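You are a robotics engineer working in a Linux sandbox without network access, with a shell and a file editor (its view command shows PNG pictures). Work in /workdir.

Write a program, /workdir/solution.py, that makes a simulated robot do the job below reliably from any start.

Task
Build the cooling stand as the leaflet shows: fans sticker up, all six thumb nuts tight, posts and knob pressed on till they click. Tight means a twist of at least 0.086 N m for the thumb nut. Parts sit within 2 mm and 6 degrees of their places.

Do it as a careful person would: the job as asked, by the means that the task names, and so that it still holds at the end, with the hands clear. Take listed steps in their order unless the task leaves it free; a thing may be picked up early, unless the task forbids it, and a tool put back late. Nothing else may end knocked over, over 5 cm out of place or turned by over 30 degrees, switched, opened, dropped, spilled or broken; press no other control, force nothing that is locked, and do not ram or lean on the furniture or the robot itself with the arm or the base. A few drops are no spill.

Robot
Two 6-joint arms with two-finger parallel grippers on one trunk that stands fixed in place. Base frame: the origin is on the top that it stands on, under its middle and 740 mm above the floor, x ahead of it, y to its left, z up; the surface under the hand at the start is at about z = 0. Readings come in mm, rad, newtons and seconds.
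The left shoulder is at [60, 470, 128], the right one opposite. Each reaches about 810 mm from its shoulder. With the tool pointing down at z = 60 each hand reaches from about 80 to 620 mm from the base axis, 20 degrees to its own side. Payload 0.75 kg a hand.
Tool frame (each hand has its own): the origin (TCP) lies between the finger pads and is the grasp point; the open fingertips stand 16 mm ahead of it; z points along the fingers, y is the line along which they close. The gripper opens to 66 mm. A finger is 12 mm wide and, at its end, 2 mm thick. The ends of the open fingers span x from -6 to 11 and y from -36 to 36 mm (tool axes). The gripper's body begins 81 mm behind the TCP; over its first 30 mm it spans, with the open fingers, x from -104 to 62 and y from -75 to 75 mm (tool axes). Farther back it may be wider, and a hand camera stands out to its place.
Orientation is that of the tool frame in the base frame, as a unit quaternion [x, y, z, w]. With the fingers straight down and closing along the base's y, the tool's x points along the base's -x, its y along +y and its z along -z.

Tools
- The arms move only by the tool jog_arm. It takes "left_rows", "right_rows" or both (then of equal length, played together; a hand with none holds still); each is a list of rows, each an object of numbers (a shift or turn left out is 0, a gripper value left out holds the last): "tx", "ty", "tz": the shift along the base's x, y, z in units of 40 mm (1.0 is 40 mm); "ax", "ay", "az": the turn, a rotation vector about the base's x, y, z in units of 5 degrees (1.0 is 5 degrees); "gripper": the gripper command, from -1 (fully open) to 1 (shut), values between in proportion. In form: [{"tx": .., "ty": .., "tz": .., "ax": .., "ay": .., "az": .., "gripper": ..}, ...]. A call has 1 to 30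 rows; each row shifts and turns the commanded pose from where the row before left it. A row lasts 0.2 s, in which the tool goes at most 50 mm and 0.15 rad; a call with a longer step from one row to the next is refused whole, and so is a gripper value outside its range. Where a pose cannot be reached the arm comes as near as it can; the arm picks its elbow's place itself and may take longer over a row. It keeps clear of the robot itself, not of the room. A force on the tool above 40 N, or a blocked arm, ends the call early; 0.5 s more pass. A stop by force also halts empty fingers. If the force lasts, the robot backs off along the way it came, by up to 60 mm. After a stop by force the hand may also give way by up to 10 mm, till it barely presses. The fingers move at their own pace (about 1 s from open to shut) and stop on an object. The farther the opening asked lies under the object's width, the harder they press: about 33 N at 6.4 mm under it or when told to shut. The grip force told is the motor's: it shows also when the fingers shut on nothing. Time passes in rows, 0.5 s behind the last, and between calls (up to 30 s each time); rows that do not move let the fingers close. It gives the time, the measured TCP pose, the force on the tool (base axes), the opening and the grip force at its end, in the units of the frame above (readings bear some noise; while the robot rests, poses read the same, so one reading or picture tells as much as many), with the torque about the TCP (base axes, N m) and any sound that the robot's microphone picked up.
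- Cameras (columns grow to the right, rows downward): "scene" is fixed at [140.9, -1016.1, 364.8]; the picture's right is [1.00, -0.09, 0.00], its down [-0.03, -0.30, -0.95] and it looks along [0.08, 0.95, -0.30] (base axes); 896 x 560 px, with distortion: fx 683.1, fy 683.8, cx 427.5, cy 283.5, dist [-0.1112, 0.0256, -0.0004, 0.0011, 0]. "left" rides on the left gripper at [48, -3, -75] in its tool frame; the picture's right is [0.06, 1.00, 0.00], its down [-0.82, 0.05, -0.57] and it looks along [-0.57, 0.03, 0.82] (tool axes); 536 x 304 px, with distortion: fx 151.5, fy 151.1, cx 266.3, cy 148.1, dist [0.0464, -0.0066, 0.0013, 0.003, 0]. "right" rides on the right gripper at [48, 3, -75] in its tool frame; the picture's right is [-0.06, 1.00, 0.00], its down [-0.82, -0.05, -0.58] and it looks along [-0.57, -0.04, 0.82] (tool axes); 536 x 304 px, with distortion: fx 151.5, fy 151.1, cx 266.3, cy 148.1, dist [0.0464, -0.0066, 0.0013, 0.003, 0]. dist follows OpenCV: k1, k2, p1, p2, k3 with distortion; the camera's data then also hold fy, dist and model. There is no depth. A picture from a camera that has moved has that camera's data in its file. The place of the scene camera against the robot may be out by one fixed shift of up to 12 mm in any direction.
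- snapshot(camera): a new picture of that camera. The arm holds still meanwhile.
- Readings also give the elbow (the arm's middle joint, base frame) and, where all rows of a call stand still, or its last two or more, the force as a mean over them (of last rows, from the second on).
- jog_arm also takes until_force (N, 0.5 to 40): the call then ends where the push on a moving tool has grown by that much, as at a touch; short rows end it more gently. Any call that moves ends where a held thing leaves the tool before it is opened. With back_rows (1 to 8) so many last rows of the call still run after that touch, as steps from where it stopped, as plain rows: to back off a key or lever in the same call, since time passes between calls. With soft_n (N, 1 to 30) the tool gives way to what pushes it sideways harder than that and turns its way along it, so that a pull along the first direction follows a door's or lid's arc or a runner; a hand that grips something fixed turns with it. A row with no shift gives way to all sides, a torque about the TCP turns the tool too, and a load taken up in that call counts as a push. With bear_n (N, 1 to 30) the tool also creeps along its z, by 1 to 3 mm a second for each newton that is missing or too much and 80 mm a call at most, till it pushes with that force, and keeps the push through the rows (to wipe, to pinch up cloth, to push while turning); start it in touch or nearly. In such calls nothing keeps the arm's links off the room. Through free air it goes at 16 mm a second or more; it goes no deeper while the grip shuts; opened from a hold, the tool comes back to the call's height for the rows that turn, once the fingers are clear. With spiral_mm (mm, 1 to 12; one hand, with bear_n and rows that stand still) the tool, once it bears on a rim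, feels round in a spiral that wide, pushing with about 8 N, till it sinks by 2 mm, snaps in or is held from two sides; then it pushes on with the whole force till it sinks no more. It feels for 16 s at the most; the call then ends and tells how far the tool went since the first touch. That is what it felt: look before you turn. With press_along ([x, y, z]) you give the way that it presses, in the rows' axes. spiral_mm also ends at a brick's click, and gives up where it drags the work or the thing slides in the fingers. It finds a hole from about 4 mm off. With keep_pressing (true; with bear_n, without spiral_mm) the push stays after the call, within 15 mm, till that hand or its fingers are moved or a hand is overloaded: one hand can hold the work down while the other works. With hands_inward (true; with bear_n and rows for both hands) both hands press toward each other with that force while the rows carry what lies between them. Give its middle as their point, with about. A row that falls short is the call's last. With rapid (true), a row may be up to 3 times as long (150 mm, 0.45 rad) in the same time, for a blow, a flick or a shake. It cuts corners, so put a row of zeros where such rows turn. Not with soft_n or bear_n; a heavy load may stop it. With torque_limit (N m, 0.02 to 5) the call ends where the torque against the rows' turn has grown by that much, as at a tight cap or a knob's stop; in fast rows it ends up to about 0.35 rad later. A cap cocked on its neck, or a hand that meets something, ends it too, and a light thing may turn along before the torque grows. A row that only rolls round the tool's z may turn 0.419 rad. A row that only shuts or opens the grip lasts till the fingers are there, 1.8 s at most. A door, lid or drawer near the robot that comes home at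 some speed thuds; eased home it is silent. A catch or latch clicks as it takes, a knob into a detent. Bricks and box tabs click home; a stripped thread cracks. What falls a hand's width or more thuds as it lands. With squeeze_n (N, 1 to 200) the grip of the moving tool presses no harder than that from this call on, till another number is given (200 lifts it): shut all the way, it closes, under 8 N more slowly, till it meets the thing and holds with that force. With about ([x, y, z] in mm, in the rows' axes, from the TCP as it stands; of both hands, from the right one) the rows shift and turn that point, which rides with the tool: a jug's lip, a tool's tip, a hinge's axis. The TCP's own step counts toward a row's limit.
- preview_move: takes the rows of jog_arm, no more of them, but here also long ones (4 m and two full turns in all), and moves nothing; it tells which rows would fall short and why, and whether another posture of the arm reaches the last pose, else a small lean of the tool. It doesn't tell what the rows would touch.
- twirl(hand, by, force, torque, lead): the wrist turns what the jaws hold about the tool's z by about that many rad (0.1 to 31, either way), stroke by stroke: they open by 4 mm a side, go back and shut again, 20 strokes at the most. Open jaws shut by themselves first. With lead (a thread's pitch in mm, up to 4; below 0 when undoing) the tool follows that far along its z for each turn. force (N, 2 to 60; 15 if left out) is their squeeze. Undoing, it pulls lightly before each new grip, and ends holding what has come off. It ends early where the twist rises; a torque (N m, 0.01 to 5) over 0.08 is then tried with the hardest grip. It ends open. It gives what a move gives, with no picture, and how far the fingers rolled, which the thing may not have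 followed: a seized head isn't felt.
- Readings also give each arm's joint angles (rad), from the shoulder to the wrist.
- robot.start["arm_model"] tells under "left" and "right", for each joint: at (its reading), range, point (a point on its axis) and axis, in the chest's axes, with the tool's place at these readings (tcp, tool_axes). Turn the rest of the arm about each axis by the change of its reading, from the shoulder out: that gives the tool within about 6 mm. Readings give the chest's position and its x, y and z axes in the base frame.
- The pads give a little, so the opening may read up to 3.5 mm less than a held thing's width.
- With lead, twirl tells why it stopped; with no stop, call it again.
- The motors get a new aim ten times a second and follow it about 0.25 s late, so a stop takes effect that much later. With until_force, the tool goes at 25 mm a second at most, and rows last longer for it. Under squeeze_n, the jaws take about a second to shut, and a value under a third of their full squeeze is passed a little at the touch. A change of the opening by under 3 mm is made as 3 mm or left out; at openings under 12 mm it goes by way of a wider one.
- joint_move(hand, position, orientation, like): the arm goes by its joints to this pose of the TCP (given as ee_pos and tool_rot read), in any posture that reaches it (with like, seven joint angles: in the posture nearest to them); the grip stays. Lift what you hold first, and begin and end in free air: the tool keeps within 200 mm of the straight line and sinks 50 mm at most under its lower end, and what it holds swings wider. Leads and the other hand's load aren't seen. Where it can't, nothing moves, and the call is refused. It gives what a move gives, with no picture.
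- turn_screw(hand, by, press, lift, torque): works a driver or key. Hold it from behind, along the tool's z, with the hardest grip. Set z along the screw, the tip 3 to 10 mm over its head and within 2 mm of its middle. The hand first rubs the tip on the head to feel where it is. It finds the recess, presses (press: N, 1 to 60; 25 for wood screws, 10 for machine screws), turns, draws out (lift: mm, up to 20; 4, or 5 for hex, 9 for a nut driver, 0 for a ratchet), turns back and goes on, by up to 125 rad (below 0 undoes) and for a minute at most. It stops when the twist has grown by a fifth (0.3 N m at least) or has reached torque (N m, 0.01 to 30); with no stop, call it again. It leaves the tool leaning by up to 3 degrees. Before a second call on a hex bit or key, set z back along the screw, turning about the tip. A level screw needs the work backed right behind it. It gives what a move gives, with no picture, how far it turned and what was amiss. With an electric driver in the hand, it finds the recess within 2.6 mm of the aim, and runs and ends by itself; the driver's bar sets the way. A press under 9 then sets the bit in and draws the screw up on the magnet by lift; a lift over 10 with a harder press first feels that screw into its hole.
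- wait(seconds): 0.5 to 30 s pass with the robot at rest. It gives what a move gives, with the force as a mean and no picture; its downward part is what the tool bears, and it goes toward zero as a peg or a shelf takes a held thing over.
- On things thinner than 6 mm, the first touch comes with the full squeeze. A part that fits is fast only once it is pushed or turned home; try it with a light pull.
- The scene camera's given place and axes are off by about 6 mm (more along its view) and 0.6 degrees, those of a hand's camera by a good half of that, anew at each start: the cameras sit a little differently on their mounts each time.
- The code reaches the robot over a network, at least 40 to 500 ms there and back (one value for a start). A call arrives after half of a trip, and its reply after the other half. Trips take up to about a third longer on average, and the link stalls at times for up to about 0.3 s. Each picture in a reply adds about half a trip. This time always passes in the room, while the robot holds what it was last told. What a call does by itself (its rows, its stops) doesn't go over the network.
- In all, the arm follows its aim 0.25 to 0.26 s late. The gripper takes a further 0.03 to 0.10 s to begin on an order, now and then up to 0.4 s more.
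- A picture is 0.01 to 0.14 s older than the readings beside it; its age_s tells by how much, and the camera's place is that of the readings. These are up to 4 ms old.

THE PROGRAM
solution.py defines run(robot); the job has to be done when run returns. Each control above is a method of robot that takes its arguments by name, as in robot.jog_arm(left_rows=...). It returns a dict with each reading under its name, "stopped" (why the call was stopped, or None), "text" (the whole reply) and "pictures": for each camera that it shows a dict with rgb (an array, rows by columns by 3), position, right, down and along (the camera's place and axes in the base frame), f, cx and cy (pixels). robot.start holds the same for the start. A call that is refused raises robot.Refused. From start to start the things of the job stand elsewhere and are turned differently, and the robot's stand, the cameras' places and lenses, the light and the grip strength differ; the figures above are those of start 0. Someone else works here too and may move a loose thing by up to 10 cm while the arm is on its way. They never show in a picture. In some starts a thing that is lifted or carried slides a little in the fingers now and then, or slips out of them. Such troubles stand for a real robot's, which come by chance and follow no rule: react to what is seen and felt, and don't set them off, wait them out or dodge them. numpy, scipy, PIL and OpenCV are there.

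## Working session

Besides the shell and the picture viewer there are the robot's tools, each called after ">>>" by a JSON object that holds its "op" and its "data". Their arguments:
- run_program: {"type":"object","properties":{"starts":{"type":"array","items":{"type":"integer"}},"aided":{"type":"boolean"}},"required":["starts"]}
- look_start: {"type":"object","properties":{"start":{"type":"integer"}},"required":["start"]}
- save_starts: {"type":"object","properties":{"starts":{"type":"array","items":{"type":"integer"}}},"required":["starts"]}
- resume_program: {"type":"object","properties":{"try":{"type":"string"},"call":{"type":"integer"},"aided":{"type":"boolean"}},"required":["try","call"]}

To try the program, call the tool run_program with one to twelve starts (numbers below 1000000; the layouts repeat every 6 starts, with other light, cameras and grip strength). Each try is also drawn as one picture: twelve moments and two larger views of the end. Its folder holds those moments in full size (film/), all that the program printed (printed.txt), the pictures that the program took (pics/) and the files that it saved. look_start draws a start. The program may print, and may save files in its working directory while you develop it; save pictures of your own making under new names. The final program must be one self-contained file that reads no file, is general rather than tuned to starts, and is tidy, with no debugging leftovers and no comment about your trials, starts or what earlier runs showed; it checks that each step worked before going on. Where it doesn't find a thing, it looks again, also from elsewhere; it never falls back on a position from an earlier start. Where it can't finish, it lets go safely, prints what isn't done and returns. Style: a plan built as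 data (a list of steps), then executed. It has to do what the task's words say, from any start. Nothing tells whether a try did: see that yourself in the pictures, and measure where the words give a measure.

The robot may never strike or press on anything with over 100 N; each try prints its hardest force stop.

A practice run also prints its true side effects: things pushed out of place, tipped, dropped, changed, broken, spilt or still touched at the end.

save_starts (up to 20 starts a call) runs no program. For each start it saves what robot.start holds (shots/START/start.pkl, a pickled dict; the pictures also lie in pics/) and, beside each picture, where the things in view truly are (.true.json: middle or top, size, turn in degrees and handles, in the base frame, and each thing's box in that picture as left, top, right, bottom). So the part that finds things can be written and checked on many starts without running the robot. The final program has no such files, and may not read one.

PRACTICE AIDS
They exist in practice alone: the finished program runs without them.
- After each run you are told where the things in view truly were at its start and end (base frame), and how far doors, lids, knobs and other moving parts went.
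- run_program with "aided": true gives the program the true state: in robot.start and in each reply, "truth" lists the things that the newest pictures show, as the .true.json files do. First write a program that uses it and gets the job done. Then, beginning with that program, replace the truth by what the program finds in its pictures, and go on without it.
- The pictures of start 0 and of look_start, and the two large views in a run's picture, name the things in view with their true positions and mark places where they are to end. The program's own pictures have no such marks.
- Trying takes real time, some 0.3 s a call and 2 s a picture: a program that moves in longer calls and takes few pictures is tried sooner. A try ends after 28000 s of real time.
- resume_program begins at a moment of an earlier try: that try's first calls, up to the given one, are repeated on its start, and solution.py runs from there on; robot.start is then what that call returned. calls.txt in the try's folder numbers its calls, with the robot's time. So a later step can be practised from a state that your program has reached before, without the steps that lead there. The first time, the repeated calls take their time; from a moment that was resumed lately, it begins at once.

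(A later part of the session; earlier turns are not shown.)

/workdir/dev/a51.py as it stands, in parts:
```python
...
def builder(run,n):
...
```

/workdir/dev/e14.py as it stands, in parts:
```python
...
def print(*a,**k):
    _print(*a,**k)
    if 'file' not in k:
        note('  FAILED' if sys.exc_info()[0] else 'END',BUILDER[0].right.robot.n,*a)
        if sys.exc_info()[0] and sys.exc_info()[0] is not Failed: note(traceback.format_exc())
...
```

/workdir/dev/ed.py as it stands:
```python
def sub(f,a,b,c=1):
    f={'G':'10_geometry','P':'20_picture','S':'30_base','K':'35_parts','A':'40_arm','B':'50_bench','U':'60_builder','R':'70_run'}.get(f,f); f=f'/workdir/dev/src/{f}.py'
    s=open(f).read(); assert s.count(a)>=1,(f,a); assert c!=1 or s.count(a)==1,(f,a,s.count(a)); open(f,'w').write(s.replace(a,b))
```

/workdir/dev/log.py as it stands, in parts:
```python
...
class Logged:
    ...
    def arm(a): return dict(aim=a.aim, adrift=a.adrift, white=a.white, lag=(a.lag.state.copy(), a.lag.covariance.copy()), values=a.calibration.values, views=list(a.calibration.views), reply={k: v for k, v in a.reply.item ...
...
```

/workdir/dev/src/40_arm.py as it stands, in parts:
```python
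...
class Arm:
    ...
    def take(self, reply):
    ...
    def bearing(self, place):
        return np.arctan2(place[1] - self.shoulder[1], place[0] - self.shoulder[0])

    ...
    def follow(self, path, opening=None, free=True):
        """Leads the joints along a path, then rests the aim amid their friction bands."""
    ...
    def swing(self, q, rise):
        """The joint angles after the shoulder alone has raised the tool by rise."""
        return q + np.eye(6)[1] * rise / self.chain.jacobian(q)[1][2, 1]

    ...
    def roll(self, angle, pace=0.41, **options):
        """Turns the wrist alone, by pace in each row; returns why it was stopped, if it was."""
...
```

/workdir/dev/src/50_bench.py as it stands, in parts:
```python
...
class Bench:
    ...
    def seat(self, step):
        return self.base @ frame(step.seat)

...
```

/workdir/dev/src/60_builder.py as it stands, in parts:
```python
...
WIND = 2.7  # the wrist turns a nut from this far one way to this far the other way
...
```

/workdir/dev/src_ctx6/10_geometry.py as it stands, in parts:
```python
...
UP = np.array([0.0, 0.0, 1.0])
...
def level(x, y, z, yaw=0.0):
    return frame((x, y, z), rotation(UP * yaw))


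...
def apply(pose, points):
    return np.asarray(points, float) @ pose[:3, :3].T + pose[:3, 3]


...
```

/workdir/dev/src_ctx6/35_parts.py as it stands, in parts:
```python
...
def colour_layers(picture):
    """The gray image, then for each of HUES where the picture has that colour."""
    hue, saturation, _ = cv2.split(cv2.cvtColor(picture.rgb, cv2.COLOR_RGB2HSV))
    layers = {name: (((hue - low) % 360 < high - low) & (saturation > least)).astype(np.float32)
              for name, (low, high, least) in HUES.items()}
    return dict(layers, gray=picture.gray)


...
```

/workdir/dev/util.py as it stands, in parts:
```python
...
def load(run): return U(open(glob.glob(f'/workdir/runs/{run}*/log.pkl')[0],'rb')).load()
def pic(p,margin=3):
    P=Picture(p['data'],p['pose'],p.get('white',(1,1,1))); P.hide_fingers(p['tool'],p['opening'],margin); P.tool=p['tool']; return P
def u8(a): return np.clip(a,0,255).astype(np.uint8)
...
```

```bash
cd /workdir/dev; cat > a69.py <<'E'
from a51 import *
B,D=builder('026_start65',790); a=B.right
for l in D['log']:
    r=l['r']
    if 778<=l['n']<=793 and 'right_ee_pos' in r:
        a.take(r); T=a.tool; tips=apply(T,[(x,y*(a.opening/2+1),16) for x in (-6,11) for y in (-1,1)])
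        print(l['n'],l['where'][:3],len(l['k'].get('right_rows',[])),T[:3,3],'q5',a.q[5].round(2),'tips z',tips[:,2].round(1),a.opening,r['right_wrist_force'],r['right_moment'],r.get('heard') or '')
print([l['r']['text'][-420:] for l in D['log'] if l['n']==789][0])
ims=[]
for p in D['pics']:
    if 765<p['n']<806: ims.append(u8(pic(p).rgb*1.1)[:220,100:436]); print(p['n'],p['by'])
cv2.imwrite('/workdir/v/a.png',np.hstack(ims[:3])[...,::-1])
E
python3 a69.py
```

```text
778 ['send', 'follow', 'settle'] 4 [ 186.54 -127.16   72.89] q5 -2.66 tips z [56.9 56.9 56.9 56.8] 24.6 [0.6, 1.6, -0.1] [-0.31, 0.07, 0.03] 
779 ['send', 'grip', 'g'] 1 [ 185.44 -126.05   72.98] q5 -2.65 tips z [57.  57.  57.  56.9] 14.0 [0.1, 4.7, -0.7] [-0.19, 0.14, -0.01] 
780 ['send', 'follow', 'take_nut'] 4 [ 185.44 -126.05   72.98] q5 -2.65 tips z [57.  57.  57.  56.9] 14.0 [-2.2, -3.1, -0.8] [0.26, -0.18, 0.02] 
781 ['roll', 'screw_down', 'carry_out'] 27 [ 183.63 -125.78   72.12] q5 2.7 tips z [56.  56.1 56.1 56.2] 14.0 [-4.1, -7.5, 0.5] [0.34, -0.06, -0.01] 
782 ['send', 'grip', 'g'] 1 [ 183.94 -126.48   72.33] q5 2.71 tips z [56.2 56.4 56.3 56.5] 25.0 [-3.1, -5.9, -3.2] [0.32, -0.13, 0.02] 
783 ['roll', 'take_nut', 'screw_down'] 14 [ 185.33 -126.77   74.46] q5 -2.69 tips z [58.6 58.3 58.6 58.3] 25.0 [-4.1, -11.1, -2.2] [0.31, -0.07, -0.06] 
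784 ['send', 'follow', 'settle'] 4 [ 186.41 -127.05   71.39] q5 -2.65 tips z [55.4 55.4 55.4 55.4] 25.0 [0.8, 1.5, -3.1] [0.35, -0.1, 0.0] 
785 ['send', 'grip', 'g'] 1 [ 185.11 -126.45   71.48] q5 -2.65 tips z [55.5 55.5 55.5 55.4] 13.5 [0.5, 4.0, 0.4] [0.02, 0.03, 0.01] 
786 ['send', 'follow', 'take_nut'] 4 [ 185.11 -126.45   71.48] q5 -2.65 tips z [55.5 55.5 55.5 55.4] 13.5 [-0.8, -0.2, -0.3] [0.21, -0.1, -0.01] 
787 ['roll', 'screw_down', 'carry_out'] 27 [ 183.41 -126.36   71.04] q5 2.7 tips z [54.9 55.1 55.  55.2] 13.5 [-4.5, -8.9, -1.0] [0.42, -0.23, 0.11] 
788 ['send', 'grip', 'g'] 1 [ 184.14 -127.47   71.55] q5 2.71 tips z [55.5 55.6 55.5 55.6] 24.5 [-3.0, -8.1, -1.7] [0.33, -0.04, -0.03] 
789 ['roll', 'take_nut', 'screw_down'] 14 [ 190.98 -138.46   70.24] q5 -2.07 tips z [54.1 54.5 54.  54.4] 23.0 [-0.7, -0.4, 4.5] [0.37, -0.31, 0.08] 
790 ['send', 'follow', 'settle'] 8 [ 186.54 -125.4    71.73] q5 -2.64 tips z [55.6 55.8 55.7 55.8] 19.8 [1.2, 0.1, -2.4] [0.36, -0.08, -0.04] 
791 ['send', 'follow', 'settle'] 4 [ 187.44 -125.82   71.72] q5 -2.64 tips z [55.7 55.7 55.7 55.8] 19.8 [2.7, 6.8, 0.0] [-0.06, 0.13, -0.01] 
792 ['send', 'follow', 'settle'] 4 [ 186.66 -126.61   72.05] q5 -2.64 tips z [55.9 56.1 56.  56.2] 19.8 [2.7, 6.9, 0.9] [-0.33, 0.04, 0.04] 
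793 ['send', 'grip', 'g'] 1 [ 186.66 -126.71   71.95] q5 -2.64 tips z [55.9 55.9 56.  56. ] 0.0 [1.1, 4.3, 0.0] [-0.24, -0.02, 0.02] 
 0.023, 1.061, -2.073]
right_elbow: [95.1, -379.0, 417.9]
right joints allow a turn about the tool's z of: [5.061, -0.873]
chest position: [0.0, -0.1, 128.1]
chest axes: [[1.0, 0.0, 0.0], [0.0, 1.0, 0.0], [0.0, 0.0, 1.0]]
stops so far: 1, the hardest at 40 N
stopped in row 14 (right hand): the force on the tool passed its limit at 40 N (the readings are from after the stop); the commanded pose is now the measured one
768 take_nut
801 find_base_again
804 take_nut
```

View /workdir/v/a.png

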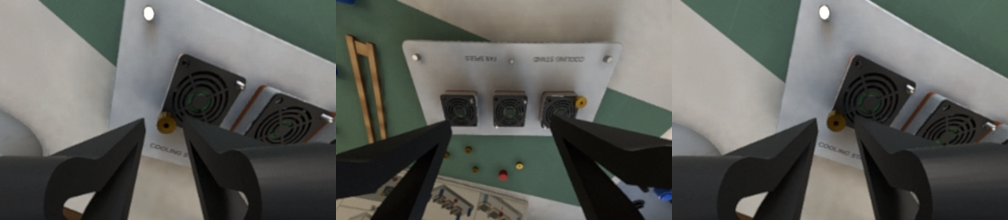

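```bash
cd /workdir/dev; python3 - <<'E'
from ed import sub
sub('U','''            top = self.bench.seat(step)[:3, 3]
            return level(*top, arm.bearing(top) + WIND)''','''            top = self.bench.seat(step)[:3, 3] + UP
            return level(*top, arm.bearing(top) + WIND)''')
sub('U','''            arm.roll(-WIND - arm.q[5])
''','''            arm.follow([arm.swing(arm.q, 3)], free=False)
            arm.roll(-WIND - arm.q[5])
''')
E
cat > a70.py <<'E'
import glob,re,collections,numpy as np
np.set_printoptions(precision=1,suppress=True,linewidth=200)
Z=collections.defaultdict(list); drops=[]
for f in sorted(glob.glob('/workdir/runs/02[0346]*/trace.txt')):
    kind=None; last=None
    for l in open(f):
        m=re.match(r'(dust filter|fan|finger guard|thumb nut|post|knob) \d',l)
        if m: kind=m.group(1); name=m.group(0)
        if l.strip().startswith('took'): last=None
        if l.strip().startswith('held'):
            v=[np.array(x.split(),float) for x in re.findall(r'\[([^\]]*)\]',l)]
            if last is None: Z[kind].append(np.r_[v[1],v[0][3:]])
            last=v[1]
        if 'FAILED' in l and ('left the tool' in l or 'slipped' in l): drops.append((f.split('/')[-2],name,last))
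for k,v in Z.items():
    v=np.array(v); print(k,len(v),'depth pct',np.percentile(16-v[:,2],[0,2,10,50,90,98,100]),'x',np.percentile(v[:,0],[0,2,50,98,100]),'pitch',np.percentile(v[:,4],[0,2,50,98,100]))
for d in drops: print(d)
E
python3 a70.py
```

```text
dust filter 87 depth pct [1.  2.2 4.  5.8 6.8 7.2 7.4] x [-11.5 -10.    1.6   6.2  13.8] pitch [-0.3 -0.3  0.3  1.1  1.9]
fan 71 depth pct [ 5.9  7.3  9.4 10.5 11.8 12.7 13. ] x [-1.4 -0.6  1.5  3.6  4.6] pitch [-6.5 -0.6 -0.1  2.1  2.7]
finger guard 70 depth pct [-6.1 -3.3  2.1  4.8  5.5  5.9  6.1] x [-0.1  0.1  1.2 12.1 12.4] pitch [-16.8 -15.1  -0.1   1.1   1.7]
thumb nut 139 depth pct [ 5.3  6.5  7.5  8.8  9.7 10.2 10.4] x [-1.5 -0.9  1.4  2.6  3.2] pitch [-0. -0.  0.  0.  0.]
post 88 depth pct [16.7 17.3 18.7 19.8 20.5 20.9 21.4] x [1.6 1.8 3.1 5.3 6.4] pitch [-3.6 -3.4 -1.6 -0.3  0.5]
knob 22 depth pct [10.8 10.8 10.9 12.5 13.9 14.4 14.6] x [0.7 0.9 2.2 3.4 3.5] pitch [-0. -0.  0.  0.  0.]
('020_start31', 'dust filter 3', array([ 2.7,  0.7, 10.8]))
('020_start33', 'dust filter 2', array([ 2.6,  0.7, 10.8]))
('020_start35', 'dust filter 3', array([1. , 0.1, 9.4]))
('023_start35', 'finger guard 1', None)
('024_start48', 'finger guard 3', None)
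('026_start72', 'dust filter 1', None)
('026_start72', 'dust filter 1', array([ 1.6, -0.4, 12.7]))
('026_start72', 'dust filter 2', array([ 1.2, -0.2, 10. ]))
```

```bash
cd /workdir/dev; python3 - <<'E'
from ed import sub
sub('K','True, 50, 8, 0, 5.5,','True, 50, 8, 0, 6.5,')
sub('K','True, 50, 3, 9, 5.5,','True, 50, 3, 9, 7,')
E
cat > a71.py <<'E'
from util import *
def layers(P):
    L=colour_layers(P); hue,sat,val=cv2.split(cv2.cvtColor(P.rgb,cv2.COLOR_RGB2HSV)); top=np.percentile(P.gray,90)
    L['black']=((val<0.36*top)&(np.ptp(P.rgb,axis=2)<0.08*top)).astype(np.float32); return L
ims=[]
for run in ('025_start60','025_start62','025_start63'):
    D=load(run); ps=[p for p in D['pics'] if p['by']=='seek']; print(run,[(p['n'],p['tag']) for p in ps[::3]])
    for p in ps[1::3][:(2 if run[-1]=='0' else 1)]:
        P=pic(p); L=layers(P); m=np.zeros_like(P.rgb)
        for k,c in (('black',(128,128,128)),('orange',(255,128,0)),('brass',(255,255,0)),('red',(255,0,0)),('blue',(0,0,255))): m[L[k]>0]=c
        ims.append(np.hstack([u8(P.rgb),u8(m*P.clear[...,None])])[:220])
cv2.imwrite('/workdir/v/a.png',np.vstack(ims)[...,::-1])
E
python3 a71.py
```

```text
025_start60 [(248, 'thumb nut 1'), (557, 'post 1'), (660, 'post 2')]
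025_start62 [(125, 'dust filter 1'), (472, 'post 1'), (563, 'post 2'), (605, 'post 3'), (657, 'knob 1')]
025_start63 [(255, 'thumb nut 1'), (349, 'thumb nut 2'), (527, 'post 1'), (608, 'post 2')]
```

View /workdir/v/a.png

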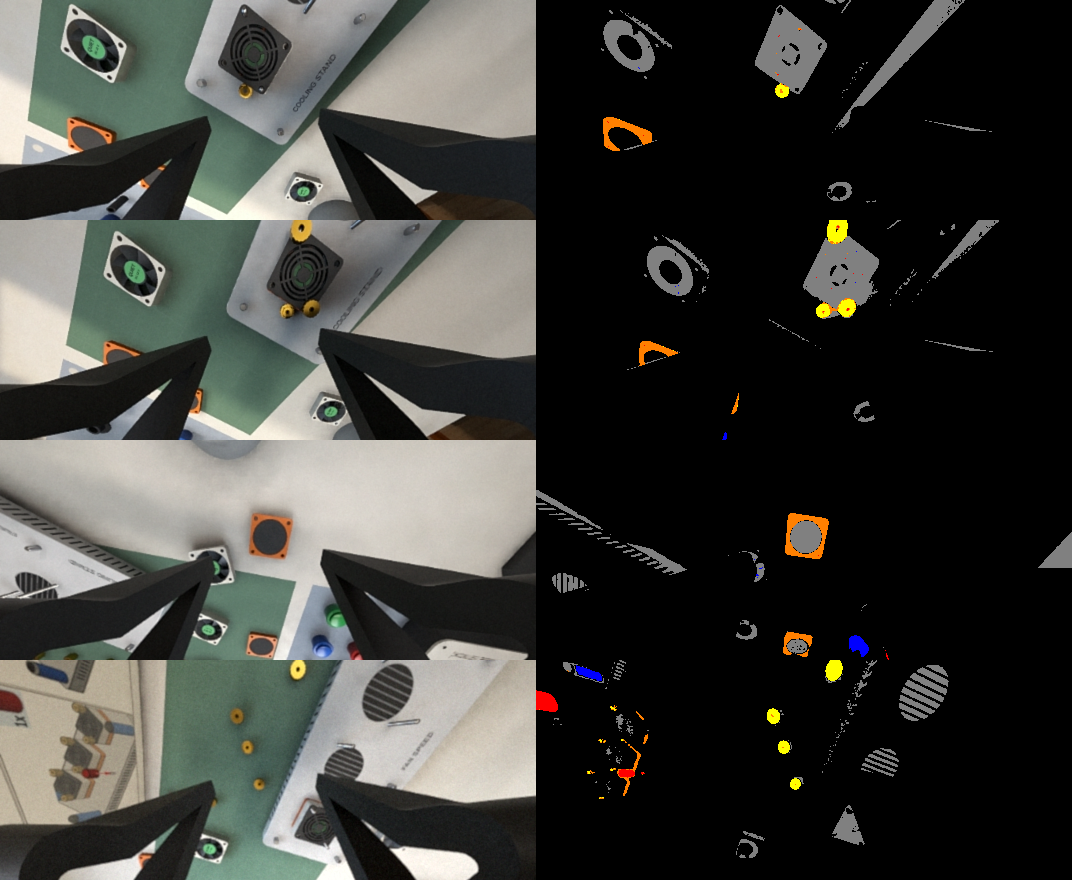

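```bash
cd /workdir; ls dev dev/src; wc -l dev/src/*.py
```

```text
dev:
a1.py
a10.pkl
a10.py
a11.py
a12.py
a13.py
a14.py
a15.py
a16.py
a17.py
a18.py
a19.py
a2.pkl
a2.py
a20.py
a21.py
a22.py
a23.py
a24.py
a25.py
a26.py
a27.py
a28.py
a29.py
a3.py
a30.py
a31.py
a32.py
a33.py
a34.py
a35.py
a36.py
a37.py
a38.py
a39.py
a4.py
a40.py
a41.py
a42.py
a43.py
a44.py
a45.py
a46.py
a47.py
a48.py
a49.py
a5.py
a50.py
a51.py
a52.py
a53.py
a54.py
a55.py
a56.py
a57.py
a58.py
a59.py
a6.py
a60.py
a61.py
a62.py
a63.py
a64.py
a65.py
a66.py
a67.py
a68.py
a69.py
a7.py
a70.py
a71.py
a8.py
a9.py
c_drop.py
c_round.py
c_short.py
c_whole.py
cal0.pkl
cal1.pkl
cal4.pkl
ctx.sh
e1.py
e10.py
e11.py
e12.py
e13.py
e14.py
e15.py
e2.py
e3.py
e4.py
e5.py
e6.py
e7.py
e8.py
e9.py
ed.py
kin0.py
lib0.py
lk
log.py
mk.sh
mkf.py
rig0.py
short.txt
src
src_ctx3
src_ctx4
src_ctx5
src_ctx6
tr.sh
trf.sh
util.py
vc.py
vw.py

dev/src:
10_geometry.py
20_picture.py
30_base.py
35_parts.py
40_arm.py
50_bench.py
60_builder.py
70_run.py
   84 dev/src/10_geometry.py
  188 dev/src/20_picture.py
   54 dev/src/30_base.py
  305 dev/src/35_parts.py
  374 dev/src/40_arm.py
  102 dev/src/50_bench.py
  525 dev/src/60_builder.py
   29 dev/src/70_run.py
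 1661 total
```

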